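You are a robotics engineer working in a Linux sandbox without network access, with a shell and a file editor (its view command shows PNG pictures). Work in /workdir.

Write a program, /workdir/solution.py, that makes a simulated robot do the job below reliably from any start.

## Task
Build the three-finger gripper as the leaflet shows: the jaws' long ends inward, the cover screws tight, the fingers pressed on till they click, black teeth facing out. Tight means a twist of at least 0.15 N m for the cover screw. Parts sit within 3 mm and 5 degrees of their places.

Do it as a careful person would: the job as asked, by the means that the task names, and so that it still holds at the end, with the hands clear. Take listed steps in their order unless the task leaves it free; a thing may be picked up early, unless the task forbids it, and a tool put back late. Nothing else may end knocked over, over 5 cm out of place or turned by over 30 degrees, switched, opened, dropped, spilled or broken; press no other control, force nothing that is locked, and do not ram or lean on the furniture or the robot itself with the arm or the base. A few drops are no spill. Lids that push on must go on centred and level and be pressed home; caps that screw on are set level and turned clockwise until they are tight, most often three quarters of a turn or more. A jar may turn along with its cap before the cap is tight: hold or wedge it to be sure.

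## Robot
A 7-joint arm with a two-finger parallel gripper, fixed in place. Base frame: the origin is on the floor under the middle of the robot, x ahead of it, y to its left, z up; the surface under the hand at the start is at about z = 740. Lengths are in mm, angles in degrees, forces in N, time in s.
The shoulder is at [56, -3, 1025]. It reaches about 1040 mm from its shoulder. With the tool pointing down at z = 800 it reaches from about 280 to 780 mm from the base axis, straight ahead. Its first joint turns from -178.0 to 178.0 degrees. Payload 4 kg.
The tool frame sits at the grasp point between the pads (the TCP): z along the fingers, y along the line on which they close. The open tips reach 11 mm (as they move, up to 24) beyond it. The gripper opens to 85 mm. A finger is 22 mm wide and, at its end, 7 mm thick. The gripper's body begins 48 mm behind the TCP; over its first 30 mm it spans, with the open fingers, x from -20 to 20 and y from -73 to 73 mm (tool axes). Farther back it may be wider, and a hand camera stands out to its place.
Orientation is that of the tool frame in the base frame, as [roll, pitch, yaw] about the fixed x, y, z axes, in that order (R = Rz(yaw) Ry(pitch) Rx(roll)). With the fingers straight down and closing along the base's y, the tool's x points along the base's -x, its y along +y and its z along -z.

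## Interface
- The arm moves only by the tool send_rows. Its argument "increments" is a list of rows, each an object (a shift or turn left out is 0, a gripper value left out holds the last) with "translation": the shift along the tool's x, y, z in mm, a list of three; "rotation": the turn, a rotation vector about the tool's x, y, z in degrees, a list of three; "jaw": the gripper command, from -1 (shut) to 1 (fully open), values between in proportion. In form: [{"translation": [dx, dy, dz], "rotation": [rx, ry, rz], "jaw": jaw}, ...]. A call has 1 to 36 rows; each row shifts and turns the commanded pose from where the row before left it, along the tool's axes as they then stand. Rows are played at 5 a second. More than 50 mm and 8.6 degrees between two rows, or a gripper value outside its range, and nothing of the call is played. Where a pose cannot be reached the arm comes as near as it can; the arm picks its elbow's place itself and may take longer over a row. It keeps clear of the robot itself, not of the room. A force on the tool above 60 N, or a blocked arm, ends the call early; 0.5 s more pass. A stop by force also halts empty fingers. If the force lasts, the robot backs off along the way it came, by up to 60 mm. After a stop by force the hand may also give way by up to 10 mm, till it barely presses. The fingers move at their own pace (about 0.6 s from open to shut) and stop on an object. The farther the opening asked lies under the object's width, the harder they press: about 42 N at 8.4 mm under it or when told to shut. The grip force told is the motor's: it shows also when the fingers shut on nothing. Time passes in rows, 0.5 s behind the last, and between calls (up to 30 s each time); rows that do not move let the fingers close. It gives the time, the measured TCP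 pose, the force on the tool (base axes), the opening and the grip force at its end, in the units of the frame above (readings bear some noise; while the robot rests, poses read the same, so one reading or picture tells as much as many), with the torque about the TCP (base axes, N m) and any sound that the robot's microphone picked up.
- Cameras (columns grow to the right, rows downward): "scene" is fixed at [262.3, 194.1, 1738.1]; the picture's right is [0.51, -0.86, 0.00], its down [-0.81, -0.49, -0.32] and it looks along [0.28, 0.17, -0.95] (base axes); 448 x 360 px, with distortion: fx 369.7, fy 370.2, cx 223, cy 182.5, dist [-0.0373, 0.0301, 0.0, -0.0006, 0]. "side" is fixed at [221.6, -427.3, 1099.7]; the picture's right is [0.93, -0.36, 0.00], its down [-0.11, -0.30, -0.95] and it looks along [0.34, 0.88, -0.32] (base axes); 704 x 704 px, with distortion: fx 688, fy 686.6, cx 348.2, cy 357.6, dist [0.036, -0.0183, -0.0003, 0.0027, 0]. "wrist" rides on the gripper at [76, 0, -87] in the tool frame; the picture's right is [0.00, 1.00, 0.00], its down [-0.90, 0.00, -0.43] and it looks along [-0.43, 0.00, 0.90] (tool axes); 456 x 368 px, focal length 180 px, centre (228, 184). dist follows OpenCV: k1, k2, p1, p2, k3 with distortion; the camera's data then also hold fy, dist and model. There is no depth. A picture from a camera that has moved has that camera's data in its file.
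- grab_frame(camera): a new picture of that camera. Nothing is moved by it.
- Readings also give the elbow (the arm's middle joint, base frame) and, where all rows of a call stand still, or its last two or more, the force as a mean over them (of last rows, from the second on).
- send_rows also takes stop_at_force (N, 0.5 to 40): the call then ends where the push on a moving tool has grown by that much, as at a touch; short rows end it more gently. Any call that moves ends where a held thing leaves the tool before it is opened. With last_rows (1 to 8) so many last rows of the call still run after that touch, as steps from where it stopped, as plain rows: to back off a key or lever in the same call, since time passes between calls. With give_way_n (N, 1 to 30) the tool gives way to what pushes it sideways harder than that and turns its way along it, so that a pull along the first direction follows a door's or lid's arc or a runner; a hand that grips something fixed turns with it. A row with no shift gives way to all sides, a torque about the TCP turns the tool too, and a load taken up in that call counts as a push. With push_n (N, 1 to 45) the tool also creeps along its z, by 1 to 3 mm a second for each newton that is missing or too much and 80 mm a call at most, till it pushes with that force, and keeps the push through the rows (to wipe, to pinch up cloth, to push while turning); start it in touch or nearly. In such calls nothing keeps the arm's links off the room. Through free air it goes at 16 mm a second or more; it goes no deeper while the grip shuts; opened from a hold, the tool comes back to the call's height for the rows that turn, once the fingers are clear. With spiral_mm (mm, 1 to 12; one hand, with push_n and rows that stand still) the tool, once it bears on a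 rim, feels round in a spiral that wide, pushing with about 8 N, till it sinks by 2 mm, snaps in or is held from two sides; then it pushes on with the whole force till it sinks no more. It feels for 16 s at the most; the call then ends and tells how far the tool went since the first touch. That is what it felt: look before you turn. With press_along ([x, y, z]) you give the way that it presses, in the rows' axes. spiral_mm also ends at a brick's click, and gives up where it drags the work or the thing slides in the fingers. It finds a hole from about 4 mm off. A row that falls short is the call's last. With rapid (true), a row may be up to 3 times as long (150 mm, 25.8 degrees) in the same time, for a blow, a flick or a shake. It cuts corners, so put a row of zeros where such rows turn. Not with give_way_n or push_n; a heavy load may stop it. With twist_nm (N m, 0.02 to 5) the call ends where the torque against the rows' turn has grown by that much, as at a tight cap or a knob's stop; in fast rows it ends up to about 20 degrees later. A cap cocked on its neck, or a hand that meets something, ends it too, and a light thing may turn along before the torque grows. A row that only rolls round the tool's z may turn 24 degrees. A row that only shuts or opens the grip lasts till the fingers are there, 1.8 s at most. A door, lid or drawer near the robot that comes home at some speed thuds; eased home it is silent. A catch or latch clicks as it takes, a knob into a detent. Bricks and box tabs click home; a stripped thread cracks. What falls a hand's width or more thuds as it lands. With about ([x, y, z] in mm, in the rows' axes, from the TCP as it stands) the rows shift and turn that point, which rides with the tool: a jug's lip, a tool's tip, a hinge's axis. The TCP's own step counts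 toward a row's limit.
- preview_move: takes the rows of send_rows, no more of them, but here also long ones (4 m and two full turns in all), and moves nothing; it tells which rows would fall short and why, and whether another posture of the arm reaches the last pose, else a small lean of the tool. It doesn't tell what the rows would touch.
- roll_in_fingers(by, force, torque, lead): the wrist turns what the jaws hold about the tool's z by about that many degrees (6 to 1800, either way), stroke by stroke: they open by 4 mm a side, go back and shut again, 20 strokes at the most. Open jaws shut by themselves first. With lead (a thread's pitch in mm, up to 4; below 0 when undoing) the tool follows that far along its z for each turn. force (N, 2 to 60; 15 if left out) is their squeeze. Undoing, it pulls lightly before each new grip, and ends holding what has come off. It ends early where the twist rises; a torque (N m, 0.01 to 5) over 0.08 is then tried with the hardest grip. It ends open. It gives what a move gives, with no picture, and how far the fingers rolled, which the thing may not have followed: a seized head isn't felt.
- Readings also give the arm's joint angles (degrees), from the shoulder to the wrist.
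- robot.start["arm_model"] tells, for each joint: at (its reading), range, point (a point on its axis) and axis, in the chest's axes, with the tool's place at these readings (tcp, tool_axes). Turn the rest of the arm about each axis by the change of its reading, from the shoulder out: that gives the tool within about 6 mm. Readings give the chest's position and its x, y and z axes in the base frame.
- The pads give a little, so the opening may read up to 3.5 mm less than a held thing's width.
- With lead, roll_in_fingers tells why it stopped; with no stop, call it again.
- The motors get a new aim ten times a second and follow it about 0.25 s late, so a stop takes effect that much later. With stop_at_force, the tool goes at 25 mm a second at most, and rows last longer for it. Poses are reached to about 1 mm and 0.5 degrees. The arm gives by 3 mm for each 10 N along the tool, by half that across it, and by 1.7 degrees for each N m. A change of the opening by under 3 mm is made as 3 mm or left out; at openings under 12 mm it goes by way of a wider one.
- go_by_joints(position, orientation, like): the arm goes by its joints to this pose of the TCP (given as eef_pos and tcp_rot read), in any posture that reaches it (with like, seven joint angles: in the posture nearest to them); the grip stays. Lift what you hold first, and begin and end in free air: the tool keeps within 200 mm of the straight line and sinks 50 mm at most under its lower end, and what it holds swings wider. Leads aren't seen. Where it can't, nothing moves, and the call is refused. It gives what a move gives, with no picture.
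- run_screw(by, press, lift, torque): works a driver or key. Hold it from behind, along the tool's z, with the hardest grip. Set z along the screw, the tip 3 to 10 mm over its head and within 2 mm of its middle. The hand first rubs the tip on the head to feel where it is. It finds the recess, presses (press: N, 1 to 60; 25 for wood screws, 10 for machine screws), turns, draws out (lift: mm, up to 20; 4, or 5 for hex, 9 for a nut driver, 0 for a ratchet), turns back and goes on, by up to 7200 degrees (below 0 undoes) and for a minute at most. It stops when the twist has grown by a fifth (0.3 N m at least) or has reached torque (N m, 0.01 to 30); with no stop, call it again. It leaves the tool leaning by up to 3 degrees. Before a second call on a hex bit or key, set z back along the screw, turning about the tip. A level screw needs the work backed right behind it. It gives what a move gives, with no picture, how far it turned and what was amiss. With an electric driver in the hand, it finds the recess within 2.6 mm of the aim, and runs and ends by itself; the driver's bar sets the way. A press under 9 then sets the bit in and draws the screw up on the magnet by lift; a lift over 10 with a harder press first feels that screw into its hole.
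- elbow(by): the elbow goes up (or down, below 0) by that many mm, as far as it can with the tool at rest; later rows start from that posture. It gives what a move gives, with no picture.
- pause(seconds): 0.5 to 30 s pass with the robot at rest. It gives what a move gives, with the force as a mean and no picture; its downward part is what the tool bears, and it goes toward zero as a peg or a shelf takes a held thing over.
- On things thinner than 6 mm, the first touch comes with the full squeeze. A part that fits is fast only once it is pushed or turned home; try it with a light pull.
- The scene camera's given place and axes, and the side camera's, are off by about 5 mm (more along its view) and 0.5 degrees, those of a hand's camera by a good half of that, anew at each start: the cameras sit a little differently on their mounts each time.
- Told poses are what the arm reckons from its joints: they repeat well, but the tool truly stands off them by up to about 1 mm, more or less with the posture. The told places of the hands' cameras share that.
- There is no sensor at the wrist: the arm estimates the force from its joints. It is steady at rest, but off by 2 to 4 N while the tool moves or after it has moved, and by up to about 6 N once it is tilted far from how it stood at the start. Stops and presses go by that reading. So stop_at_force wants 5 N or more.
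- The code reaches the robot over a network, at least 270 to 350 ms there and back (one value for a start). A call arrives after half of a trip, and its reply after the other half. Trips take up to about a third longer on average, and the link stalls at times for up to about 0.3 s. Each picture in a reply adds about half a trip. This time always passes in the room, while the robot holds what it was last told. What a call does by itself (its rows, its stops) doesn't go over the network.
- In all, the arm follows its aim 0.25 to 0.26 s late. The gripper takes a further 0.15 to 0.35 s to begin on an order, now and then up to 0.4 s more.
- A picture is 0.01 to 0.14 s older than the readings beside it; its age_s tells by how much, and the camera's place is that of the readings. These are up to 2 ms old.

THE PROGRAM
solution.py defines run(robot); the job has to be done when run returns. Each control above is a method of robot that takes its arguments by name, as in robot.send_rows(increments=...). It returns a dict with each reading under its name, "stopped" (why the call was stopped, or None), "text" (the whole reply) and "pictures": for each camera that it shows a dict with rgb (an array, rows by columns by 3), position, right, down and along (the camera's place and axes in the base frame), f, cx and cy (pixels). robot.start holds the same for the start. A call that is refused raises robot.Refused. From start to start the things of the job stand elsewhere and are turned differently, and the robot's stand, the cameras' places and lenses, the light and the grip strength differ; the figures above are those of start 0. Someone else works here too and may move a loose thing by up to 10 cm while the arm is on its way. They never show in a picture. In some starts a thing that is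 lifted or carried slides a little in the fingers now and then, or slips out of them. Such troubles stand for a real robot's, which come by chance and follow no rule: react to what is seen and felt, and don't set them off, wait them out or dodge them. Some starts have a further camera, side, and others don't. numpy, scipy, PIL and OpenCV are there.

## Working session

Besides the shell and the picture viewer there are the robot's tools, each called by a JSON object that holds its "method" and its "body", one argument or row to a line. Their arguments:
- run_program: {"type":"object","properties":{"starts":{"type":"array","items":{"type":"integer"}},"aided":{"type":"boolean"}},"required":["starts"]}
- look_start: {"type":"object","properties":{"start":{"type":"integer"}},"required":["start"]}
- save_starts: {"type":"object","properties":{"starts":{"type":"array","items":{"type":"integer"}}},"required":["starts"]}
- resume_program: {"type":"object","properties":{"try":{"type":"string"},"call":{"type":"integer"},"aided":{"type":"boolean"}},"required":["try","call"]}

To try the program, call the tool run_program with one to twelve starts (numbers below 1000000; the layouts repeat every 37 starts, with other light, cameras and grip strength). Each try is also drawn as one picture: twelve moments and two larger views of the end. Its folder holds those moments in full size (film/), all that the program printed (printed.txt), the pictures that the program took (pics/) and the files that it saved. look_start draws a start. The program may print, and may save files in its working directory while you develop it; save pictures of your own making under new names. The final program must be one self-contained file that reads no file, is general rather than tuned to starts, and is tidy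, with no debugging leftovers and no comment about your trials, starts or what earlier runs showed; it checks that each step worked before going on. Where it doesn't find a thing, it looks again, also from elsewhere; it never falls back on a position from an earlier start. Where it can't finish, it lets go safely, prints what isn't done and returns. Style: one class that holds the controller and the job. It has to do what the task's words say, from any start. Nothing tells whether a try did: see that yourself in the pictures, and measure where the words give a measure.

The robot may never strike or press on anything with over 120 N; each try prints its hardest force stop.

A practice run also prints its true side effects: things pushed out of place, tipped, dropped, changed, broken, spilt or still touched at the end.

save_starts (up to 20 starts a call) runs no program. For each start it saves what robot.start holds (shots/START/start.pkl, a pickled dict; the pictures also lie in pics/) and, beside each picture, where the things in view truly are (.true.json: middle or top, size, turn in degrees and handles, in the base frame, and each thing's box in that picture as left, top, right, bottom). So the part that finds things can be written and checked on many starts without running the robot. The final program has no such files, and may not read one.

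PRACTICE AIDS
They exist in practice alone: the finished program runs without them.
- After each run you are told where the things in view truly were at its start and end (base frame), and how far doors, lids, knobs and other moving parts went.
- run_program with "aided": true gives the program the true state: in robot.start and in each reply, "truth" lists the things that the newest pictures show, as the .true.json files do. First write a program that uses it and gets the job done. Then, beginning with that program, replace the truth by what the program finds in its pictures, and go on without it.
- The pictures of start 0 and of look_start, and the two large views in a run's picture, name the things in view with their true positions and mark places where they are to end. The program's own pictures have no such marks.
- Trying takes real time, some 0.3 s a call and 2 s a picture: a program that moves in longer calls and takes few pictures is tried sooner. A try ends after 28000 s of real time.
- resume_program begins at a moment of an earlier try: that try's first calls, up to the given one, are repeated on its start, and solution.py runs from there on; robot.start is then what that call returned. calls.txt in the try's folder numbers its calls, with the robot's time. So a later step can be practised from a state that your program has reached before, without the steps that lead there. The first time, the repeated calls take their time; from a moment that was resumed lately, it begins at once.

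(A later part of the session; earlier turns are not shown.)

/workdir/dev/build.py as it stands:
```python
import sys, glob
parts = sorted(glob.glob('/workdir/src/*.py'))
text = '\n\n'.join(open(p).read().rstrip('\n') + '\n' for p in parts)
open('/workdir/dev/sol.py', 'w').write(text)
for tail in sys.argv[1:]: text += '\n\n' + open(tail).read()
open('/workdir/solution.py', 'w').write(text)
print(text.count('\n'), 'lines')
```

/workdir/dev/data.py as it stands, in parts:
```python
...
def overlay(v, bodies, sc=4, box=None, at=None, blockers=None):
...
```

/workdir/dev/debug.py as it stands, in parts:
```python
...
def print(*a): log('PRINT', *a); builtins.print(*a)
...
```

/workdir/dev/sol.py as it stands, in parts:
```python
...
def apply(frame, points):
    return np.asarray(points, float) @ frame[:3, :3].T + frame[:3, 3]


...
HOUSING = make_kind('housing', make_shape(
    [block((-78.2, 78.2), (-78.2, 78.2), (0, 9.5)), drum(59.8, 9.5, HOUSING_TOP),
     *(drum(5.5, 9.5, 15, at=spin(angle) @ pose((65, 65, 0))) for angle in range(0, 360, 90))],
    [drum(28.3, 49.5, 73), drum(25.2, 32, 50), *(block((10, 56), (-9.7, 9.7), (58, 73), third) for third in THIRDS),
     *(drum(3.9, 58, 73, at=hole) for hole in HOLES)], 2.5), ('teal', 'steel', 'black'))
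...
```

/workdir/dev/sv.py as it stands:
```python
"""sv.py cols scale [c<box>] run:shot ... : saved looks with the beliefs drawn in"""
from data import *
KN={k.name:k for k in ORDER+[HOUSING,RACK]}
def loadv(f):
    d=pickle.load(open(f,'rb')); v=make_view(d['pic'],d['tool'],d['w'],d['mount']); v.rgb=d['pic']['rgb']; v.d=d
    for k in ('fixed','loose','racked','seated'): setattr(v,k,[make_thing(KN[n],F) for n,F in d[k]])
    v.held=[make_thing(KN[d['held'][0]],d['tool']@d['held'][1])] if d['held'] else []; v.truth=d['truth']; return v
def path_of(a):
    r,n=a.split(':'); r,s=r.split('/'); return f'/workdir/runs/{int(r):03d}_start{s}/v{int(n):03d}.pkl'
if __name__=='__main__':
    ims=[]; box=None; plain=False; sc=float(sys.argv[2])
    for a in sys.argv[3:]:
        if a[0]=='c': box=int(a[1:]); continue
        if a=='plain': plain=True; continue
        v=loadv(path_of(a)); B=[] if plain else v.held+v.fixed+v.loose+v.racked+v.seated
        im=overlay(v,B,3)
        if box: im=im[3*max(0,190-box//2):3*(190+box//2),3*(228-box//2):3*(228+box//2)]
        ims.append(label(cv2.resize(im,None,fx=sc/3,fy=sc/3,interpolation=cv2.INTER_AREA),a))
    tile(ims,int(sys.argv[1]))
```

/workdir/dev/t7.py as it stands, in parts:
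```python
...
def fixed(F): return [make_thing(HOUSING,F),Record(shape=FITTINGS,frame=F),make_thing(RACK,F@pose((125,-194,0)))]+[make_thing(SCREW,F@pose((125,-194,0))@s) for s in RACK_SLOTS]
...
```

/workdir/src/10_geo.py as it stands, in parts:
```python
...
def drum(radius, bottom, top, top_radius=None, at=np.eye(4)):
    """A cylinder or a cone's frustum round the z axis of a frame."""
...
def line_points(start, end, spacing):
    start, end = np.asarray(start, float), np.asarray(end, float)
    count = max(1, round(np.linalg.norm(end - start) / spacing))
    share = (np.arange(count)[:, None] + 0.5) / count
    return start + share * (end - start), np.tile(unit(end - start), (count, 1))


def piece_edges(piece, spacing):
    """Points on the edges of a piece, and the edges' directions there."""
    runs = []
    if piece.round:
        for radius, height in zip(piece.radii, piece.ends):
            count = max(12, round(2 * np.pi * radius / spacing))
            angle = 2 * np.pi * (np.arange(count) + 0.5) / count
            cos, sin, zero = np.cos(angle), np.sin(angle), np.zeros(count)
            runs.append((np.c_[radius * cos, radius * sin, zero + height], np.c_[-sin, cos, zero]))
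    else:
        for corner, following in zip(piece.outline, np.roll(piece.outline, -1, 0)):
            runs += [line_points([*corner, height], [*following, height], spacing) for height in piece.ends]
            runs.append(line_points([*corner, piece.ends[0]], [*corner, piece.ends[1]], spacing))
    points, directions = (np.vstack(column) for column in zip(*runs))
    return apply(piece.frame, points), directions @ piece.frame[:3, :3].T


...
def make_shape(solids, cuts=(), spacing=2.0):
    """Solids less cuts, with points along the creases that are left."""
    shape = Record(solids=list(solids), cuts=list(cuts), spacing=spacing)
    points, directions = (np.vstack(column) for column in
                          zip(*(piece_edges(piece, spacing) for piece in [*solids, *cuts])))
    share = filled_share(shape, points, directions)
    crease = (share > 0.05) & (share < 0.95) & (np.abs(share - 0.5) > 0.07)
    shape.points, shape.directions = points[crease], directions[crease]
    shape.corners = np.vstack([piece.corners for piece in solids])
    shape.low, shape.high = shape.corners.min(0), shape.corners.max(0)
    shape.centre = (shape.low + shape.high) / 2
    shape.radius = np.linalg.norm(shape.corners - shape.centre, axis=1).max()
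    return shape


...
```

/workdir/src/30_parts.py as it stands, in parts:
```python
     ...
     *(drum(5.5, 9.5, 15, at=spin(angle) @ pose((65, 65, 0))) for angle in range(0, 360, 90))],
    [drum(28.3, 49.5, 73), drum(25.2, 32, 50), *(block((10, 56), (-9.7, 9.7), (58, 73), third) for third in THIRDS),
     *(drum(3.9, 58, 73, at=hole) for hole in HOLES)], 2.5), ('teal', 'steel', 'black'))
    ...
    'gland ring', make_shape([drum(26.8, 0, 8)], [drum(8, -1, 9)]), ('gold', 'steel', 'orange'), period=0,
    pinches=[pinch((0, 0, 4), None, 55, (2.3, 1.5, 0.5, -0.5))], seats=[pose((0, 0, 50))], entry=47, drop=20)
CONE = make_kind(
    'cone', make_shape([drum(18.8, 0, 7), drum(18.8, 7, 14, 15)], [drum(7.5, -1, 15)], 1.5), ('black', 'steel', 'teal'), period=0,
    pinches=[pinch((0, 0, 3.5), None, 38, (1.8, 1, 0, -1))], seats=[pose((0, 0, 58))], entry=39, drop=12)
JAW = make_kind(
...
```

View /workdir/view/a.png

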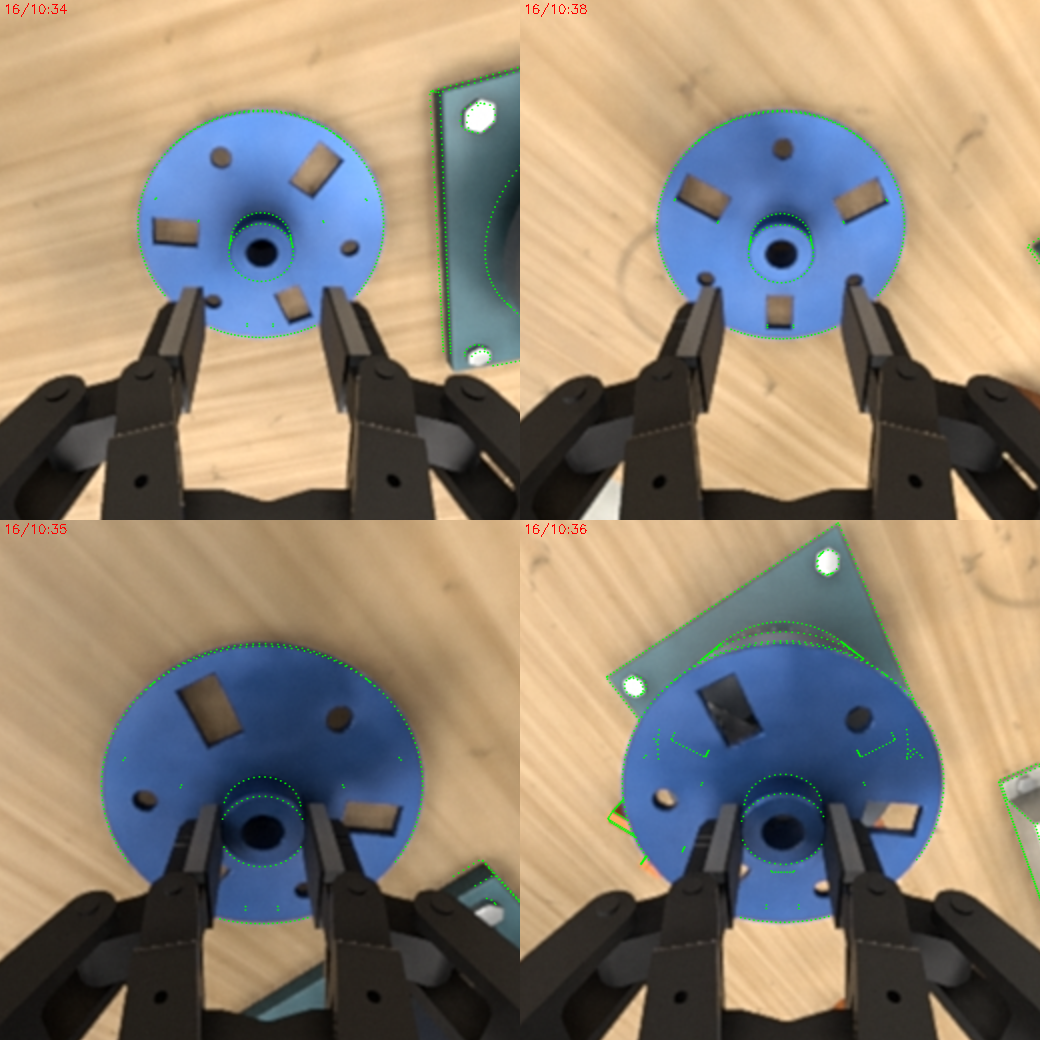

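```bash
cd /workdir && python3 - <<'E'
import re
p='src/10_geo.py'; s=open(p).read()
s=s.replace('''def piece_edges(piece, spacing):
    """Points on the edges of a piece, and the edges' directions there."""
    runs = []
    if piece.round:
        for radius, height in zip(piece.radii, piece.ends):
''','''def piece_edges(piece, spacing, inset=0):
    """Points on the edges of a piece whose ends are drawn in by an inset, and the edges' directions there."""
    runs, ends = [], (piece.ends[0] + inset, piece.ends[1] - inset)
    if piece.round:
        for radius, height in zip(piece.radii, ends):
''')
s=s.replace('''            runs += [line_points([*corner, height], [*following, height], spacing) for height in piece.ends]
            runs.append(line_points([*corner, piece.ends[0]], [*corner, piece.ends[1]], spacing))
''','''            runs += [line_points([*corner, height], [*following, height], spacing) for height in ends]
            runs += [line_points([*corner, ends[0]], [*corner, ends[1]], spacing)] * (not inset)
''')
s=s.replace('''    """Solids less cuts, with points along the creases that are left."""
    shape = Record(solids=list(solids), cuts=list(cuts), spacing=spacing)
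    points, directions = (np.vstack(column) for column in
                          zip(*(piece_edges(piece, spacing) for piece in [*solids, *cuts])))
''','''    """Solids less cuts, with points along the creases that are left. A cut's open end stands out by 1 mm."""
    shape = Record(solids=list(solids), cuts=list(cuts), spacing=spacing)
    runs = [piece_edges(piece, spacing) for piece in [*solids, *cuts]] + [piece_edges(cut, spacing, 1) for cut in cuts]
    points, directions = (np.vstack(column) for column in zip(*runs))
''')
open(p,'w').write(s)
p='src/30_parts.py'; s=open(p).read()
s=s.replace("drum(25.2, 32, 50)","drum(25.2, 32, 50.5)")
s=s.replace("entry=47, drop=20","entry=47, drop=22").replace("entry=39, drop=12","entry=39, drop=14")
open(p,'w').write(s)
E
python3 dev/build.py && cd dev && cat t7.py && OMP_NUM_THREADS=1 python3 sv.py 2 2 c260 16/10:2 16/10:4 16/10:14 16/10:44
```

```text
1310 lines
from t6 import *
import time
from multiprocessing import Pool
def fixed(F): return [make_thing(HOUSING,F),Record(shape=FITTINGS,frame=F),make_thing(RACK,F@pose((125,-194,0)))]+[make_thing(SCREW,F@pose((125,-194,0))@s) for s in RACK_SLOTS]
def one(f):
    r=os.path.dirname(f); m,F=cal[r]; v=load(f,m); known=fixed(F); t=time.time()
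    lim=650 if 'survey' in f else 400
    def wanted(p): q=apply(inverse(F),p); return np.linalg.norm(q[:2])<520 and np.linalg.norm(p-v.frame[:3,3])<lim
    found=find(LOOSE,v,known,wanted); dt=time.time()-t; out=[]
    B=[b for b in bodies_of(v,F) if b.kind in LOOSE]; used=set()
    for b in B:
        c=middle_of(b); away=np.linalg.norm(c-v.frame[:3,3])
        vis=match_silhouette(v,b.shape,b.frame,evidence(b.kind,v,known))[1]
        hit=[(gap_between(b,x),i) for i,x in enumerate(found) if x.kind is b.kind and gap_between(b,x)<15]
        if hit:
            g,i=min(hit); used.add(i); x=found[i]; R=inverse(b.frame)@x.frame; tilt=np.degrees(np.arccos(np.clip((b.frame[2,:3]@x.frame[2,:3]),-1,1)))
            yaw=wrap(heading((x.frame@inverse(b.frame))[:3,0]),b.kind.period or 1e-9)
            out.append(('hit',f,b.kind.name,away,vis,x.score,x.match,x.support,g,yaw,tilt,c))
        elif wanted(c): out.append(('miss',f,b.kind.name,away,vis,0,0,0,0,0,0,c))
    for i,x in enumerate(found):
        if i not in used: out.append(('false',f,x.kind.name,np.linalg.norm(middle_of(x)-v.frame[:3,3]),x.away,x.score,x.match,x.support,0,0,0,middle_of(x)))
    return out,dt
if __name__=='__main__':
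    fs=[f for r in RUNS for f in sorted(glob.glob(r+'/*.pkl'))][::int(sys.argv[1])]
    res=Pool(2).map(one,fs,4); O=[o for r,_ in res for o in r]; print('time',np.percentile([d for _,d in res],[50,90,100]))
    pickle.dump(O,open('det.pkl','wb'))
    for k in LOOSE:
        for lo,hi in ((0,230),(230,400),(400,700)):
            S=[o for o in O if o[2]==k.name and lo<=o[3]<hi]; h=[o for o in S if o[0]=='hit' and o[4]>0.85]
            if not h: continue
            A=np.array([o[5:11] for o in h])
            print(f"{k.name:10s} {lo}-{hi} hit {len(h)} miss {sum(o[0]=='miss' and o[4]>0.85 for o in S)} false {[round(o[5],2) for o in S if o[0]=='false']} score",np.percentile(A[:,0],[0,10,50]),'gap',np.percentile(A[:,3],[50,90,100]),'yaw>8',(abs(A[:,4])>8).sum(),'yaw90%',np.percentile(abs(A[:,4]),90).round(1),'tilt',(A[:,5]>10).sum())
```

View /workdir/view/a.png

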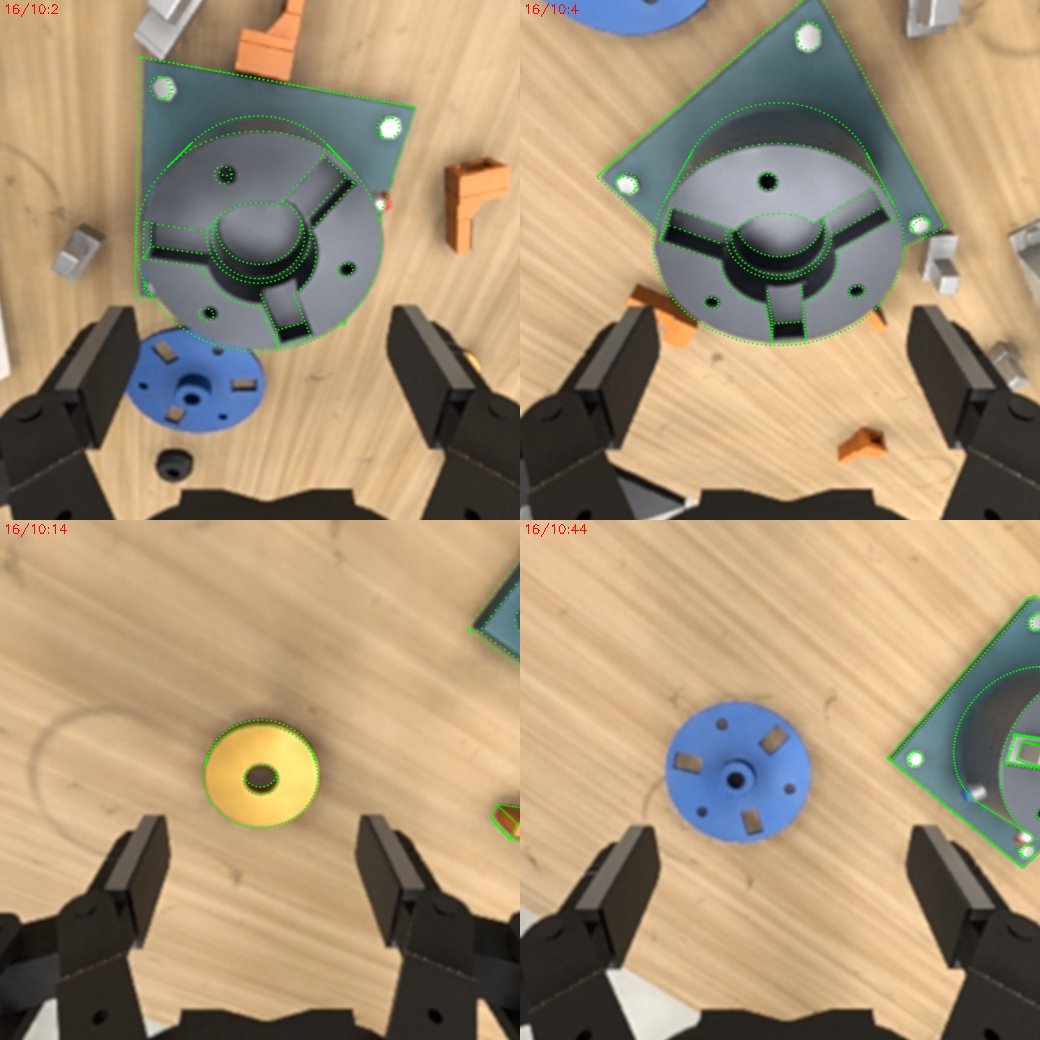

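```bash
cd /workdir/dev && python3 - <<'E'
from sv import *
P=HOUSING.shape.points; m=(abs(P[:,2]-72)<.01); r=np.hypot(*P[m,:2].T); print(np.unique(r.round(0),return_counts=True))
v=loadv(path_of('16/10:4')); im=overlay(v,v.fixed,8,110,at=apply(v.fixed[0].frame,(0,0,66))); cv2.imwrite('/workdir/view/a.png',im)
E
```

```text
(array([28., 31., 33., 36., 38., 40., 41., 43., 45., 46., 47., 48., 51., 53., 56., 57., 60.]), array([ 53,   6,   6,   6,   6,   6,  12,  12,   6,   6,   6,  12,   6,   6,  24,   6, 150]))
```

View /workdir/view/a.png

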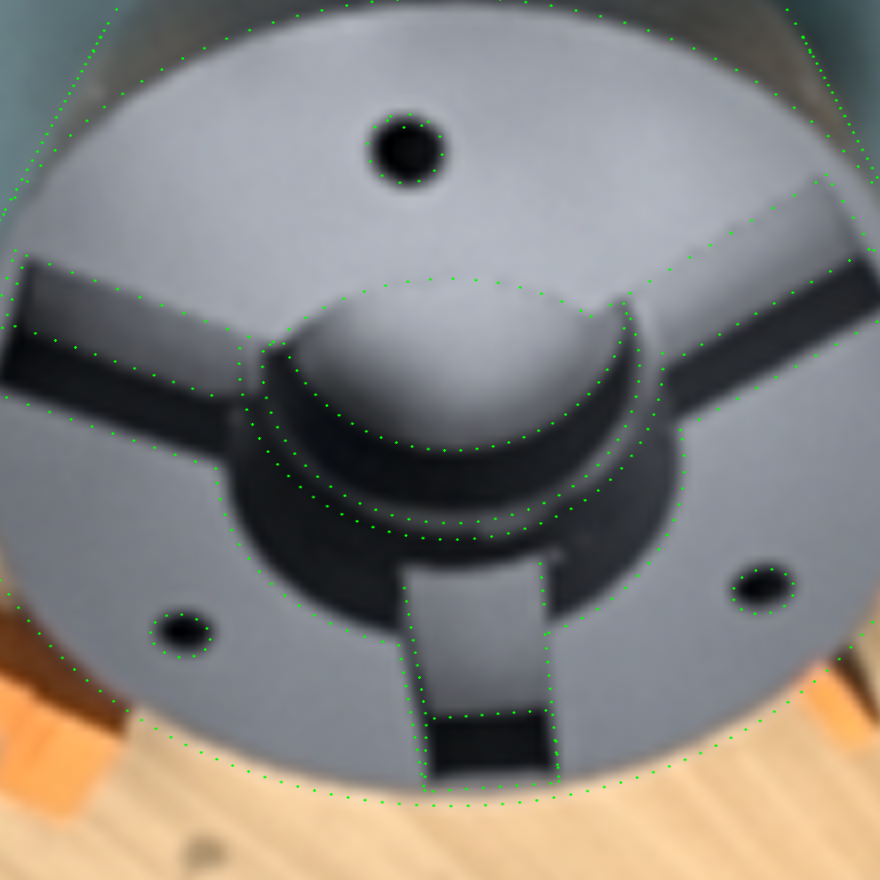

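```bash
cd /workdir/dev && time OMP_NUM_THREADS=1 python3 t7.py 2 2>&1 | tail -22; cat t6.py | head -30
```

```text
time [1.11 1.82 2.9 ]
cover      0-230 hit 7 miss 0 false [] score [0.79 0.8  0.82] gap [0.77 1.49 1.64] yaw>8 0 yaw90% 0.6 tilt 0
cover      230-400 hit 10 miss 2 false [] score [0.77 0.78 0.83] gap [1.43 1.86 2.16] yaw>8 0 yaw90% 0.5 tilt 0
cover      400-700 hit 7 miss 6 false [] score [0.72 0.74 0.8 ] gap [1.13 1.97 2.11] yaw>8 0 yaw90% 0.5 tilt 0
finger     0-230 hit 39 miss 2 false [] score [0.71 0.75 0.82] gap [0.78 1.3  1.45] yaw>8 0 yaw90% 0.6 tilt 0
finger     230-400 hit 75 miss 5 false [np.float32(0.55), np.float32(0.61)] score [0.71 0.74 0.82] gap [0.85 1.82 3.11] yaw>8 0 yaw90% 0.9 tilt 0
finger     400-700 hit 62 miss 1 false [np.float32(0.62)] score [0.71 0.75 0.81] gap [1.36 2.66 3.32] yaw>8 0 yaw90% 1.3 tilt 0
gland ring 0-230 hit 10 miss 0 false [] score [0.76 0.77 0.81] gap [0.89 1.3  1.32] yaw>8 0 yaw90% 0.0 tilt 0
gland ring 230-400 hit 25 miss 1 false [] score [0.72 0.79 0.84] gap [1.02 1.95 2.18] yaw>8 0 yaw90% 0.0 tilt 0
gland ring 400-700 hit 23 miss 0 false [] score [0.78 0.79 0.83] gap [1.69 2.79 3.45] yaw>8 0 yaw90% 0.0 tilt 0
piston     0-230 hit 15 miss 4 false [] score [0.77 0.81 0.85] gap [0.93 1.22 1.62] yaw>8 0 yaw90% 0.0 tilt 0
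piston     230-400 hit 11 miss 0 false [] score [0.64 0.7  0.78] gap [1.09 1.93 2.36] yaw>8 0 yaw90% 0.0 tilt 0
piston     400-700 hit 21 miss 2 false [np.float32(0.57), np.float32(0.54)] score [0.73 0.75 0.82] gap [1.44 2.81 4.16] yaw>8 0 yaw90% 0.0 tilt 0
cone       0-230 hit 14 miss 0 false [] score [0.73 0.75 0.78] gap [0.8  1.54 1.73] yaw>8 0 yaw90% 0.0 tilt 0
cone       230-400 hit 20 miss 0 false [] score [0.64 0.66 0.77] gap [0.99 2.11 2.92] yaw>8 0 yaw90% 0.0 tilt 0
cone       400-700 hit 19 miss 1 false [] score [0.56 0.61 0.7 ] gap [1.17 2.05 2.29] yaw>8 0 yaw90% 0.0 tilt 0
jaw        0-230 hit 47 miss 0 false [np.float32(0.55), np.float32(0.59)] score [0.66 0.71 0.82] gap [0.68 1.16 1.53] yaw>8 0 yaw90% 1.0 tilt 0
jaw        230-400 hit 85 miss 8 false [np.float32(0.6), np.float32(0.55), np.float32(0.59), np.float32(0.56), np.float32(0.54), np.float32(0.62), np.float32(0.53)] score [0.57 0.63 0.75] gap [0.97 1.77 3.11] yaw>8 0 yaw90% 1.7 tilt 0
jaw        400-700 hit 67 miss 3 false [np.float32(0.61)] score [0.54 0.68 0.8 ] gap [ 1.56  2.74 12.83] yaw>8 4 yaw90% 3.7 tilt 4
from t5 import *
PAL=dict(wood=(120,170,210),steel=(255,255,255),black=(0,0,0),blue=(255,0,0),teal=(128,128,0),orange=(0,80,255),gold=(0,255,255))
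def classes(v): return sum(v.colours[k][...,None]*np.array(c) for k,c in PAL.items()).astype(np.uint8)
if __name__=='__main__':
    ims=[]
    for f in sys.argv[1:]:
        v=load(f); ims+=[label(v.rgb[:,:,::-1].copy(),f[-28:]),classes(v)]
    tile(ims,4)
real	1m42.163s
user	3m17.829s
sys	0m2.851s
```

```bash
cd /workdir && sed -n 40,135p runs/016_start4/log.txt | cut -c1-215
```

```text
  refit screw [-0.2  0.6 -0.  -0. ] sup 0.44 len 64
  refit screw [-0.3  0.6 -0.  -0. ] sup 0.39 len 64
  observe 3 1.8s ['fing 0.82', 'fing 0.81', 'jaw 0.73', 'jaw 0.58', 'scre 1.00'] loose 5
  refit screw [ 0.4  1.1 -0.   0. ] sup 0.58 len 82
  refit screw [ 0.2  0.2 -0.   0. ] sup 0.50 len 75
  refit screw [ 0.6  0.4 -0.  -0. ] sup 0.43 len 56
  observe 4 1.8s ['fing 0.81', 'scre 1.00', 'scre 1.00', 'scre 1.00'] loose 5
  refit screw [-0.2 -0.4  0.  -0. ] sup 0.48 len 66
  refit screw [-0.9 -0.6  0.  -0. ] sup 0.49 len 24
  refit screw [0. 0. 0. 0.] sup 0.00 len 0
  observe 5 0.9s ['glan 0.77', 'scre 1.00'] loose 6
  refit screw [-0.1 -0.3 -0.   0. ] sup 0.36 len 43
  refit screw [-0.4 -0.2 -0.  -0. ] sup 0.39 len 43
  refit screw [-0.1 -0.2 -0.   0. ] sup 0.33 len 44
  observe 6 1.0s ['fing 0.81', 'jaw 0.65'] loose 7
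  refit screw [ 0.2  0.1  0.  -0. ] sup 0.34 len 42
  refit screw [ 0.2 -0.   0.  -0. ] sup 0.38 len 43
  refit screw [ 0.2  0.1  0.  -0. ] sup 0.38 len 43
  observe 7 2.5s ['jaw 0.88', 'jaw 0.80', 'fing 0.80', 'jaw 0.50'] loose 8
  refit screw [-0.2  0.2 -0.  -0. ] sup 0.31 len 43
  refit screw [-0.4  0.3 -0.  -0. ] sup 0.44 len 43
  refit screw [-0.3  0.3 -0.  -0. ] sup 0.36 len 43
  observe 8 2.3s ['glan 0.87', 'fing 0.81', 'fing 0.79', 'cove 0.78', 'pist 0.69', 'cone 0.64', 'scre 1.00'] loose 11
  refit screw [ 0.   0.3 -0.  -0. ] sup 0.32 len 42
  refit screw [ 0.2 -0.2  0.  -0. ] sup 0.25 len 22
  refit screw [0. 0. 0. 0.] sup 0.00 len 0
  observe 9 1.7s ['glan 0.82', 'cove 0.81', 'fing 0.81', 'pist 0.80', 'fing 0.80', 'cone 0.74'] loose 11
  observe 10 1.0s ['pist 0.78', 'cone 0.70'] loose 11
SURVEY housing [575.    0.6 740. ] 0.09443135219965952 mount [ 2.2 -2.1  0.2] [ 0.  -0.1 -0. ] rack [ 125.1 -193.7    0.2]
    jaw@[444.  -90.6 757. ] y158 tilt0 0.83 259
    finger@[ 441.  -305.4  750.5] y169 tilt93 0.81 424
    jaw@[ 452.2 -195.9  757. ] y123 tilt0 0.88 425
    jaw@[ 596.4 -380.7  757. ] y-145 tilt0 0.80 443
    jaw@[ 169.5 -259.2  748.9] y-90 tilt90 0.50 638
    gland ring@[440.2 237.7 744. ] y0 tilt0 0.82 423
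    cover@[622.9 247.9 750. ] y89 tilt0 0.81 427
    finger@[745.6 103.3 750.5] y-27 tilt93 0.81 479
    finger@[ 611.5 -196.   750.5] y-168 tilt93 0.80 625
    piston@[619.7 401.5 772.5] y0 tilt0 0.78 487
    cone@[396.7 347.6 747. ] y0 tilt0 0.70 427
   #35 t89 send18  [620.1 403.  852. ] [-2.9  0.3  0.4] F [ 0.7  0.  -1.4] w 85.2 q [-0. 35. 81. -5.]  {'mean force': [1.15, 0.3, -0.77]}
   #36 t91 send2  [620.  403.1 852.1] [-2.8  0.3  0.4] F [ 0.9  0.1 -1.2] w 25.6 q [-0. 35. 81. -5.]  {'mean force': [0.74, 0.01, -1.29]}
   #37 t92 send1  [620.  403.1 852.1] [-2.8  0.3  0.4] F [ 0.7  0.  -1.3] w 25.6 q [-0. 35. 81. -5.]  {'mean force': [0.73, 0.02, -1.29]}
  look 11
  observe 11 0.6s ['pist 0.83', 'cove 0.82'] loose 11
   #39 t95 send4  [621.2 401.3 852.1] [-2.7 -0.  -0.2] F [-0.7  1.  -0.8] w 25.6 q [-0. 34. 82. -6.]  {'mean force': [-0.68, 1.03, -0.75]}
PICK piston@[620.9 401.6 772.5] y-0 tilt0 score 0.83 final True price 1.5 w14/26/26 pick [ 32.9 739.4 806.8  -2.9  -0.    0. ] place [  0.1 575.  838.8   0.   -0.    0. ] true [621.0, 401.0, 772.0] y166.0 tilt0 err[
   #40 t97 send5 {'stop_at_force': 16} [620.9 401.3 820.6] [-3.2 -0.  -0.2] F [ 1.3 -0.5 -0.3] w 25.6 q [ 0. 37. 77. -6.]  
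   #41 t99 send4 {'stop_at_force': 12} [620.7 401.6 811.3] [-3.3 -0.2  0.2] F [2.7 0.7 0.2] w 25.6 q [-0. 37. 77. -6.]  
   #42 t101 send4 {'stop_at_force': 9.5} [620.8 401.6 806.7] [-2.7 -0.1  0.2] F [ 1.1 -0.3  0.8] w 25.6 q [-0. 38. 76. -5.]  
   #43 t103 send2  [620.8 401.6 806.9] [-2.8  0.1 -0.2] F [1.9 0.5 0.3] w 13.6 q [-0. 38. 76. -6.]  {'mean force': [1.69, 0.36, 0.34]}
   #44 t104 send1  [620.8 401.6 806.9] [-2.8  0.1 -0.2] F [1.9 0.5 0.3] w 13.6 q [-0. 38. 76. -6.]  {'mean force': [1.97, 0.58, 0.36]}
  look 12
  grip sup 0.62 shift [ 0.6 -0.   0. ] turn [-0.  -0.9 -0. ] piston@[621.2 401.7 772.7] y-150 tilt1 true [621.0, 401.0, 773.0] y166.0 tilt0 err[ 0.2  0.7 -0.3]
INSERT piston [575.    0.6 772. ] tool [574.1   0.5 838.7]
   #46 t110 send23  [575.2   0.3 891.9] [0.1 0.7 0.3] F [ 0.5  1.2 -1.7] w 13.6 q [ 5. 86. 58.  3.]  {'mean force': [0.74, 0.82, -1.45]}
   #47 t111 send1  [575.2   0.4 892.4] [0.1 0.7 0.3] F [ 0.9  1.  -1.8] w 13.6 q [ 5. 86. 58.  3.]  {'mean force': [0.78, 1.0, -1.82]}
  look 13
  grip sup 0.55 shift [ 0.1  0.1 -0. ] turn [-0.  0. -0.] piston@[576.1   0.5 858.2] y-180 tilt0 true [575.0, 0.0, 858.0] y136.0 tilt1 err[1.1 0.5 0.2]
  refit housing [ 0.4  0.1  0.  -0. ] sup 0.64 len 1034
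   #49 t113 send3 {'stop_at_force': 12} [574.3   0.6 884.7] [ 0.  1. -0.] F [ 1.3 -0.3 -1.1] w 13.6 q [ 5. 88. 56.  3.]  
   #50 t115 send4 {'stop_at_force': 9.5} [574.4   0.5 881.1] [ 0.1  1.  -0. ] F [1.3 0.5 0.4] w 13.6 q [ 5. 88. 55.  3.]  
   #51 t117 send8 {'stop_at_force': 7} [574.5   0.4 871.3] [0.1 0.6 0.3] F [ 1.2  0.8 -0.9] w 13.6 q [ 5. 88. 55.  3.]  
   #52 t121 send15 {'stop_at_force': 7} [575.    0.7 838.7] [0.  0.9 0. ] F [0.6 0.1 3.6] w 13.6 q [ 5. 90. 50.  3.]  
   #53 t123 send2  [575.    0.7 838.7] [0.  0.9 0. ] F [0.8 0.3 0.5] w 26.0 q [ 5. 90. 50.  3.]  {'mean force': [0.91, 0.2, 0.54]}
   #54 t125 send6  [575.1   0.1 861.7] [0.1 0.9 0. ] F [ 0.4 -0.7  0.7] w 26.0 q [ 5. 89. 53.  3.]  
   #55 t127 send3  [574.7   1.  887. ] [0.  0.9 0. ] F [-0.2  0.9 -0.1] w 26.0 q [ 5. 87. 56.  3.]  
   #56 t132 send16  [440.8 237.2 808.6] [ 1.7 -0.   0. ] F [ 0.6  0.6 -0.1] w 26.0 q [ -3. 104.  39.  -4.]  {'mean force': [0.43, 0.89, -0.26]}
   #57 t134 send2  [440.9 237.2 808.7] [ 1.7 -0.   0. ] F [ 0.6  0.6 -0.1] w 66.8 q [ -3. 104.  39.  -4.]  {'mean force': [0.62, 0.58, -0.07]}
   #58 t135 send1  [440.9 237.2 808.7] [ 1.7 -0.   0. ] F [0.7 0.6 0. ] w 66.8 q [ -3. 104.  39.  -4.]  {'mean force': [0.61, 0.55, -0.07]}
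  look 14
  observe 14 0.4s ['glan 0.81', 'cone 0.71'] loose 10
   #60 t139 send4  [442.1 238.8 809.8] [ 1.6 -0.   0. ] F [0.7 1.3 0. ] w 66.8 q [ -3. 104.  39.  -5.]  {'mean force': [0.74, 1.25, -0.1]}
PICK gland ring@[442.2 238.1 744. ] y0 tilt0 score 0.81 final True price 1.9 w55/67/67 pick [ 28.3 502.3 764.4   1.7  -0.    0. ] place [  0.1 575.  834.3   0.   -0.    0. ] true [442.0, 238.0, 744.0] y125.0 tilt0 e
   #61 t141 send5 {'stop_at_force': 16} [442.  237.1 777.8] [ 1.8 -0.1  0. ] F [1.4 0.6 0.2] w 66.8 q [ -3. 105.  35.  -5.]  
   #62 t143 send4 {'stop_at_force': 12} [442.7 238.5 768.3] [ 1.7 -0.   0. ] F [ 1.1  1.5 -0.6] w 66.8 q [ -3. 105.  33.  -5.]  
   #63 t144 send4 {'stop_at_force': 9.5} [442.  238.3 764.5] [ 1.7 -0.   0. ] F [ 0.2 -0.6 -0.2] w 66.8 q [ -3. 105.  33.  -5.]  
   #64 t147 send2  [442.4 240.3 769.8] [ 1.6 -0.  -0.1] F [ 0.7 -0.3 -0.1] w 45.2 q [ -3. 105.  34.  -5.] stopped in row 2: the held thing left the tool; the commanded pose is now the measured one {'mean force': [-0
   #65 t148 send2  [442.3 240.1 769.9] [ 1.6 -0.  -0.1] F [ 0.7 -0.2 -0.1] w 67.2 q [ -3. 105.  34.  -5.]  {'mean force': [0.68, -0.19, -0.07]}
PRINT Setback: the fingers did not close on the gland ring.
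RECOVER
   #66 t150 send3  [442.8 240.4 799. ] [ 1.6 -0.  -0.1] F [ 1.1 -0.1  0. ] w 67.2 q [ -3. 104.  38.  -5.]  
   #67 t153 send4  [442.1 237.6 809.1] [ 1.8 -0.  -0.1] F [ 0.8  1.3 -0.1] w 67.2 q [ -3. 104.  39.  -4.]  {'mean force': [0.63, 1.19, -0.05]}
   #68 t154 send1  [442.  237.6 808.9] [ 1.8 -0.  -0.1] F [ 0.7  1.5 -0.1] w 67.2 q [ -3. 104.  39.  -4.]  {'mean force': [0.72, 1.4, -0.07]}
  look 15
  observe 15 0.4s ['glan 0.81', 'cone 0.71'] loose 10
   #70 t157 send4  [444.4 237.4 809.9] [ 2.  -0.  -0.1] F [0.6 0.  0.9] w 67.2 q [ -3. 104.  40.  -4.]  {'mean force': [0.72, 0.03, 0.95]}
PICK gland ring@[444.4 236.9 744. ] y0 tilt0 score 0.81 final True price 1.9 w55/67/67 pick [ 28.1 503.6 764.4   1.9  -0.    0. ] place [  0.1 575.  834.3   0.   -0.    0. ] true [444.0, 236.0, 744.0] y125.0 tilt0 e
   #71 t160 send5 {'stop_at_force': 16} [443.6 236.1 777.9] [ 2.1 -0.  -0.1] F [0.9 1.6 0.4] w 67.2 q [ -3. 105.  35.  -5.]  
   #72 t161 send4 {'stop_at_force': 12} [445.  237.9 768.4] [1.7 0.1 0.3] F [-0.6 -0.4  0. ] w 67.2 q [ -3. 105.  33.  -4.]  
   #73 t163 send4 {'stop_at_force': 9.5} [444.4 236.6 765.1] [1.8 0.1 0.3] F [0.5 0.5 0.4] w 67.2 q [ -3. 105.  33.  -4.]  
   #74 t165 send2  [444.3 237.2 764. ] [ 1.7  0.4 -0.1] F [1.  0.7 0.8] w 54.8 q [ -3. 106.  32.  -5.]  {'mean force': [0.92, 0.64, 0.6]}
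   #75 t166 send1  [444.3 237.2 764. ] [ 1.7  0.4 -0.1] F [1.  0.6 0.7] w 54.8 q [ -3. 106.  32.  -5.]  {'mean force': [0.94, 0.6, 0.72]}
  look 16
  grip sup 0.53 shift [-1.2  0.3 -0.1] turn [-0.  -0.1 -0. ] gland ring@[443.7 236.4 743. ] y-150 tilt0 true [444.0, 236.0, 744.0] y125.0 tilt0 err[-0.3  0.4 -1. ]
INSERT gland ring [575.    0.5 810. ] tool [576.1   0.9 835. ]
```

```bash
cd /workdir && grep -n "INSERT finger" -A17 runs/016_start4/log.txt | cut -c1-330 | sed -n 1,58p; ls view | head -50
```

```text
469:INSERT finger [554.   36.9 818. ] tool [554.9  35.2 845.8]
470-   #325 t653 send21  [555.   36.  876.1] [-63.8   0.7  -0.4] F [1.2 1.6 0.1] w 22.0 q [ 44.  92.  60. -38.]  
471-   #326 t655 elbo0 {'by': 300} [554.9  35.9 876.4] [-63.8   0.7  -0.3] F [0.7 0.6 0.7] w 22.0 q [ 15.  91.  55. -56.]  {'out of reach, approached as far as the arm can': 'row 1'}
472-   #327 t656 send1  [554.7  36.  876. ] [-63.8   0.7  -0.4] F [0.7 0.7 0.6] w 22.0 q [ 15.  91.  55. -56.]  {'mean force': [0.69, 0.67, 0.65]}
473-  look 50
474-  grip sup 0.61 shift [ 0.2  0.4 -0.2] turn [ 0.1 -0.6  0. ] finger@[553.6  37.1 876.4] y120 tilt1 true [554.0, 37.0, 876.0] y120.0 tilt1 err[-0.4  0.1  0.4]
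475-  refit housing [-0.  -0.4 -0.   0. ] sup 0.80 len 396
476-   #329 t658 send4 {'stop_at_force': 12} [554.5  35.3 865.3] [-63.6   1.6   0.1] F [ 0.2  1.6 -1. ] w 22.0 q [ 15.  93.  52. -56.]  
477-   #330 t660 send4 {'stop_at_force': 9.5} [555.7  36.  861.7] [-63.7   1.2  -0.1] F [1.  0.9 0.2] w 22.0 q [ 15.  92.  52. -56.]  
478-   #331 t662 send8 {'stop_at_force': 7} [554.8  35.4 858.4] [-63.7   1.2  -0.2] F [1.8 0.2 0.2] w 22.0 q [ 15.  93.  52. -56.] stopped in row 7: the force on the tool changed by as much as was asked; the commanded pose now lies on the row's line, as far along as the tool got {'stopped in row 7': "the force on the tool change
479-   #332 t680 send8 {'push_n': 10, 'spiral_mm': 4} [555.   33.2 847.7] [-63.    0.6   0.3] F [0.8 8.7 6.6] w 22.0 q [ 14.  94.  50. -54.]  {'mean force': [0.12, 0.81, 7.66], 'the tool went since the first touch': [-0.6, -2.2, 0.0]}
480-   #333 t683 send8 {'push_n': 32} [556.   32.5 842.1] [-63.    0.7   0.3] F [-4.   5.8 32. ] w 22.0 q [ 14.  94.  49. -54.]  {'mean force': [-2.74, 6.19, 25.87], 'heard': 'snap'}
481-   #334 t685 send4  [556.   32.6 842.2] [-63.    0.7   0.3] F [ 0.   5.7 18.8] w 22.0 q [ 14.  94.  49. -54.]  
482-   #335 t687 send2  [556.1  32.4 842.2] [-63.    0.6   0.2] F [1.5 0.4 0.4] w 34.4 q [ 14.  94.  49. -54.]  {'mean force': [1.64, 0.62, 0.19]}
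483-   #336 t689 send6  [553.   27.7 857.7] [-62.5   1.2  -0.1] F [ 1.8  0.1 -0.6] w 34.4 q [ 15.  93.  51. -55.]  
484-   #337 t691 send5  [553.8  27.5 911.9] [-62.4   1.2  -0.1] F [0.5 0.6 0.2] w 34.4 q [ 16.  89.  59. -56.]  
485-   #338 t697 send14  [ 610.9 -198.2  816.6] [-60.7  33.   -0.2] F [-0.2  2.1  1.3] w 34.4 q [ 38.  92.  33. -77.]  
486-   #339 t699 elbo0 {'by': 300} [ 611.  -198.1  816.7] [-60.7  33.   -0.2] F [0.  1.3 1.7] w 34.4 q [  16.   91.   38. -100.]  {'out of reach, approached as far as the arm can': 'row 1'}
--
526:INSERT finger [554.1 -35.9 818. ] tool [554.2 -34.5 846.1]
527-   #371 t766 send25  [554.7 -35.6 876.7] [63.8  0.8  0.3] F [ 0.7  1.1 -0.3] w 22.0 q [-39.  90.  59.  42.]  {'mean force': [1.02, 1.11, -0.52]}
528-   #372 t768 elbo0 {'by': 300} [554.7 -35.8 877. ] [63.7  0.8  0.2] F [ 1.6  1.2 -0.7] w 22.0 q [-6. 91. 54. 62.]  {'out of reach, approached as far as the arm can': 'row 1'}
529-   #373 t769 send1  [554.7 -35.7 876.8] [63.7  0.8  0.3] F [ 1.7  1.1 -0.7] w 22.0 q [-6. 91. 54. 62.]  {'mean force': [1.64, 1.13, -0.73]}
530-  look 56
531-  grip sup 0.64 shift [-0.1 -0.6 -1.7] turn [-0.1 -1.6 -0.2] finger@[554.2 -36.5 878.5] y-120 tilt1 true [554.0, -38.0, 876.0] y-120.0 tilt1 err[0.2 1.5 2.5]
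532-  refit housing [-0.1 -0.1 -0.  -0. ] sup 0.79 len 434
533-   #375 t772 send2 {'stop_at_force': 16} [554.7 -35.4 874.8] [63.7  1.8  0.2] F [1.6 0.1 0.4] w 22.0 q [-6. 92. 53. 63.]  
534-   #376 t773 send4 {'stop_at_force': 12} [554.3 -34.8 864. ] [63.6  2.3 -0.3] F [1.7 0.4 0.4] w 22.0 q [-6. 93. 50. 63.]  
535-   #377 t775 send4 {'stop_at_force': 9.5} [554.2 -34.9 860.5] [63.6  1.8  0.2] F [ 1.  -0.4  0.8] w 22.0 q [-6. 93. 51. 63.]  
536-   #378 t777 send8 {'stop_at_force': 7} [554.7 -35.6 851.3] [63.7  2.4  0.1] F [1.  0.2 0.8] w 22.0 q [-6. 93. 49. 63.]  
537-   #379 t779 send5 {'stop_at_force': 7} [555.5 -35.1 848.2] [63.6  1.8  0.2] F [1.5 0.3 1.2] w 22.0 q [-6. 93. 49. 63.] stopped in row 5: the force on the tool changed by as much as was asked; the commanded pose now lies on the row's line, as far along as the tool got {'stopped in row 5': "the force on the tool changed by as
538-   #380 t782 send8 {'push_n': 32} [555.8 -34.3 842.2] [63.6  1.9 -0.1] F [-8.   1.9 32.1] w 22.0 q [-6. 94. 48. 62.]  {'mean force': [-6.16, 1.43, 24.21], 'heard': 'snap'}
539-   #381 t783 send4  [555.7 -34.4 842.2] [63.6  1.9 -0.1] F [-5.6  2.9 18.7] w 22.0 q [-6. 94. 48. 62.]  
540-   #382 t786 send2  [555.5 -34.4 842.2] [63.6  1.9 -0.1] F [0.6 0.4 0.8] w 34.4 q [-6. 94. 48. 62.]  {'mean force': [0.53, 0.42, 0.98]}
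541-   #383 t788 send6  [556.3 -34.9 858.5] [63.7  1.9 -0.1] F [ 0.7  0.7 -0.6] w 34.4 q [-6. 93. 50. 62.]  
542-   #384 t789 send5  [555.9 -35.3 911.8] [63.7  1.9 -0.1] F [-0.3  0.6 -0.3] w 34.4 q [-7. 89. 58. 63.]  
543-   #385 t795 send16  [ 439.1 -308.1  815.7] [114.  -43.    0.2] F [0.2 2.5 0.6] w 34.0 q [ 22. 110.  36.  47.]  {'mean force': [0.09, 2.04, 0.57]}
--
609:INSERT finger [617.    0.6 818. ] tool [607.8   1.1 877.7]
610-   #438 t893 send23  [607.5   1.  906.3] [-90.    0.4   0.1] F [ 0.5  0.9 -1.4] w 10.0 q [ 33.  78.  67. -73.]  
611-   #439 t894 elbo0 {'by': 300} [607.7   0.8 906.7] [-90.    0.3   0.1] F [ 0.4  0.7 -1. ] w 10.0 q [ 28.  78.  66. -76.]  {'out of reach, approached as far as the arm can': 'row 1'}
612-   #440 t895 send1  [607.6   0.8 906.5] [-90.    0.3   0.1] F [ 0.5  0.7 -0.9] w 10.0 q [ 28.  78.  66. -76.]  {'mean force': [0.45, 0.73, -0.86]}
613-  look 65
614-  grip sup 0.54 shift [-0.2  0.9 -0.1] turn [ 0.2 -1.2  0. ] finger@[616.2   0.9 874.9] y0 tilt1 true [616.0, 0.0, 875.0] y0.0 tilt1 err[ 0.2  0.9 -0.1]
615-  refit housing [ 0.1 -0.3 -0.   0.1] sup 0.72 len 694
616-   #442 t898 send4 {'stop_at_force': 12} [608.2   1.3 898.1] [-90.5   1.8  -0.5] F [0.2 0.1 0.6] w 10.0 q [ 28.  77.  66. -77.]  
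617-   #443 t900 send5 {'stop_at_force': 9.5} [609.5   0.8 893.4] [-90.    1.3  -0.3] F [-0.5  0.2 -1. ] w 10.0 q [ 28.  78.  65. -76.]  
618-   #444 t902 send7 {'stop_at_force': 7} [609.3   2.2 890.8] [-90.1   2.   -0.2] F [1.8 1.1 1.1] w 10.0 q [ 28.  78.  64. -77.] stopped in row 6: the force on the tool changed by as much as was asked; the commanded pose now lies on the row's line, as far along as the tool got {'stopped in row 6': "the force on the tool change
619-   #445 t905 send8 {'push_n': 10, 'spiral_mm': 4} [608.6   1.4 879.6] [-90.4   1.3   0. ] F [0.3 1.7 0.7] w 10.0 q [ 27.  79.  63. -76.] stopped in row 8: it sank and bears again, or is held from two sides; the commanded pose is now the measured one {'mean force': [-0.45, 1.78, 5.87], 'the tool went since the first touch': [
620-   #446 t908 send8 {'push_n': 32} [608.4   0.7 870.5] [-90.4   1.2   0.1] F [-9.   0.3 29.9] w 10.0 q [ 27.  80.  62. -76.]  {'mean force': [-6.63, 0.63, 21.99], 'heard': 'snap'}
621-   #447 t910 send4  [608.4   0.8 870.5] [-90.4   1.2   0. ] F [-4.9 -0.2 18.8] w 10.0 q [ 27.  80.  62. -76.]  
622-   #448 t912 send2  [609.3   1.1 870.4] [-90.4   1.3  -0.1] F [ 1.3  0.2 -0.3] w 22.0 q [ 27.  80.  62. -76.]  {'mean force': [0.65, -0.09, -0.06]}
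623-   #449 t914 send6  [608.6   1.4 884.9] [-90.4   1.3  -0.1] F [1.1 1.5 0.4] w 22.0 q [ 27.  79.  64. -77.]  
624-   #450 t915 send3  [608.8   1.1 912.9] [-90.4   1.3  -0.1] F [ 1.3  0.8 -0.7] w 22.0 q [ 28.  77.  67. -77.]  
625-RECOVER
626-   #451 t916 send3  [609.1   1.  938. ] [-90.4   1.3  -0.1] F [0.5 0.5 0.5] w 22.0 q [ 28.  74.  71. -78.]  
a.png
b.png
finger.png
housing.png
jaw.png
rack.png
scene_all.png
scene_all2.png
side_all.png
wrist_all.png
```

```bash
cd /workdir && ls runs/00[4-8]_start0/pics | head -40; ls start0/pics; python3 - <<'E'
import cv2
im=cv2.imread('/workdir/start0/pics/000_side.png'); print(im.shape)
E
```

```text
runs/004_start0/pics:
000_scene.json
000_scene.png
000_side.json
000_side.png
000_wrist.json
000_wrist.png
002_wrist.json
002_wrist.png
005_wrist.json
005_wrist.png
007_wrist.json
007_wrist.png
009_wrist.json
009_wrist.png
012_wrist.json
012_wrist.png
014_wrist.json
014_wrist.png
016_wrist.json
016_wrist.png
022_wrist.json
022_wrist.png
027_wrist.json
027_wrist.png
032_wrist.json
032_wrist.png
037_wrist.json
037_wrist.png
042_wrist.json
042_wrist.png
047_wrist.json
047_wrist.png
052_wrist.json
052_wrist.png
057_wrist.json
057_wrist.png

runs/005_start0/pics:
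000_scene.json
000_scene.json
000_scene.png
000_side.json
000_side.png
000_wrist.json
000_wrist.png
(704, 704, 3)
```

```bash
cd /workdir && python3 - <<'E'
import cv2,glob,numpy as np
fs=sorted(glob.glob('runs/004_start0/pics/*wrist.png'))
ims=[cv2.putText(cv2.resize(cv2.imread(f),None,fx=.6,fy=.6),f[-13:-10],(3,12),0,.45,(0,0,255)) for f in fs]
while len(ims)%4: ims.append(ims[0]*0)
cv2.imwrite('view/a.png',np.vstack([np.hstack(ims[i:i+4]) for i in range(0,len(ims),4)]))
E
```

```text
(no output)
```

View /workdir/view/a.png

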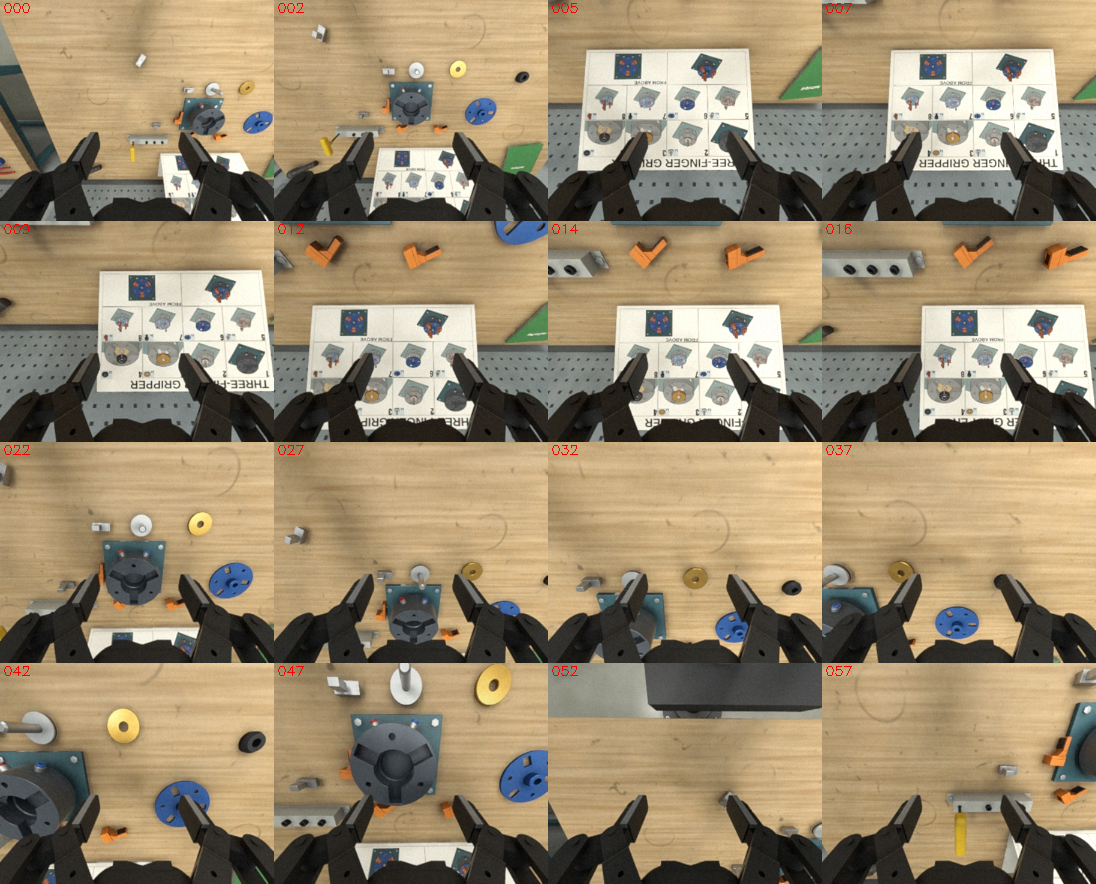

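```bash
cd /workdir && python3 - <<'E'
import cv2,glob,numpy as np
a=cv2.imread('runs/004_start0/pics/009_wrist.png')[70:290,160:456][::-1,::-1]
b=cv2.imread('runs/004_start0/pics/005_wrist.png')[70:290,50:346][::-1,::-1]
cv2.imwrite('view/a.png',cv2.resize(np.vstack([a,b]),None,fx=3.2,fy=3.2,interpolation=cv2.INTER_CUBIC))
E
```

```text
(no output)
```

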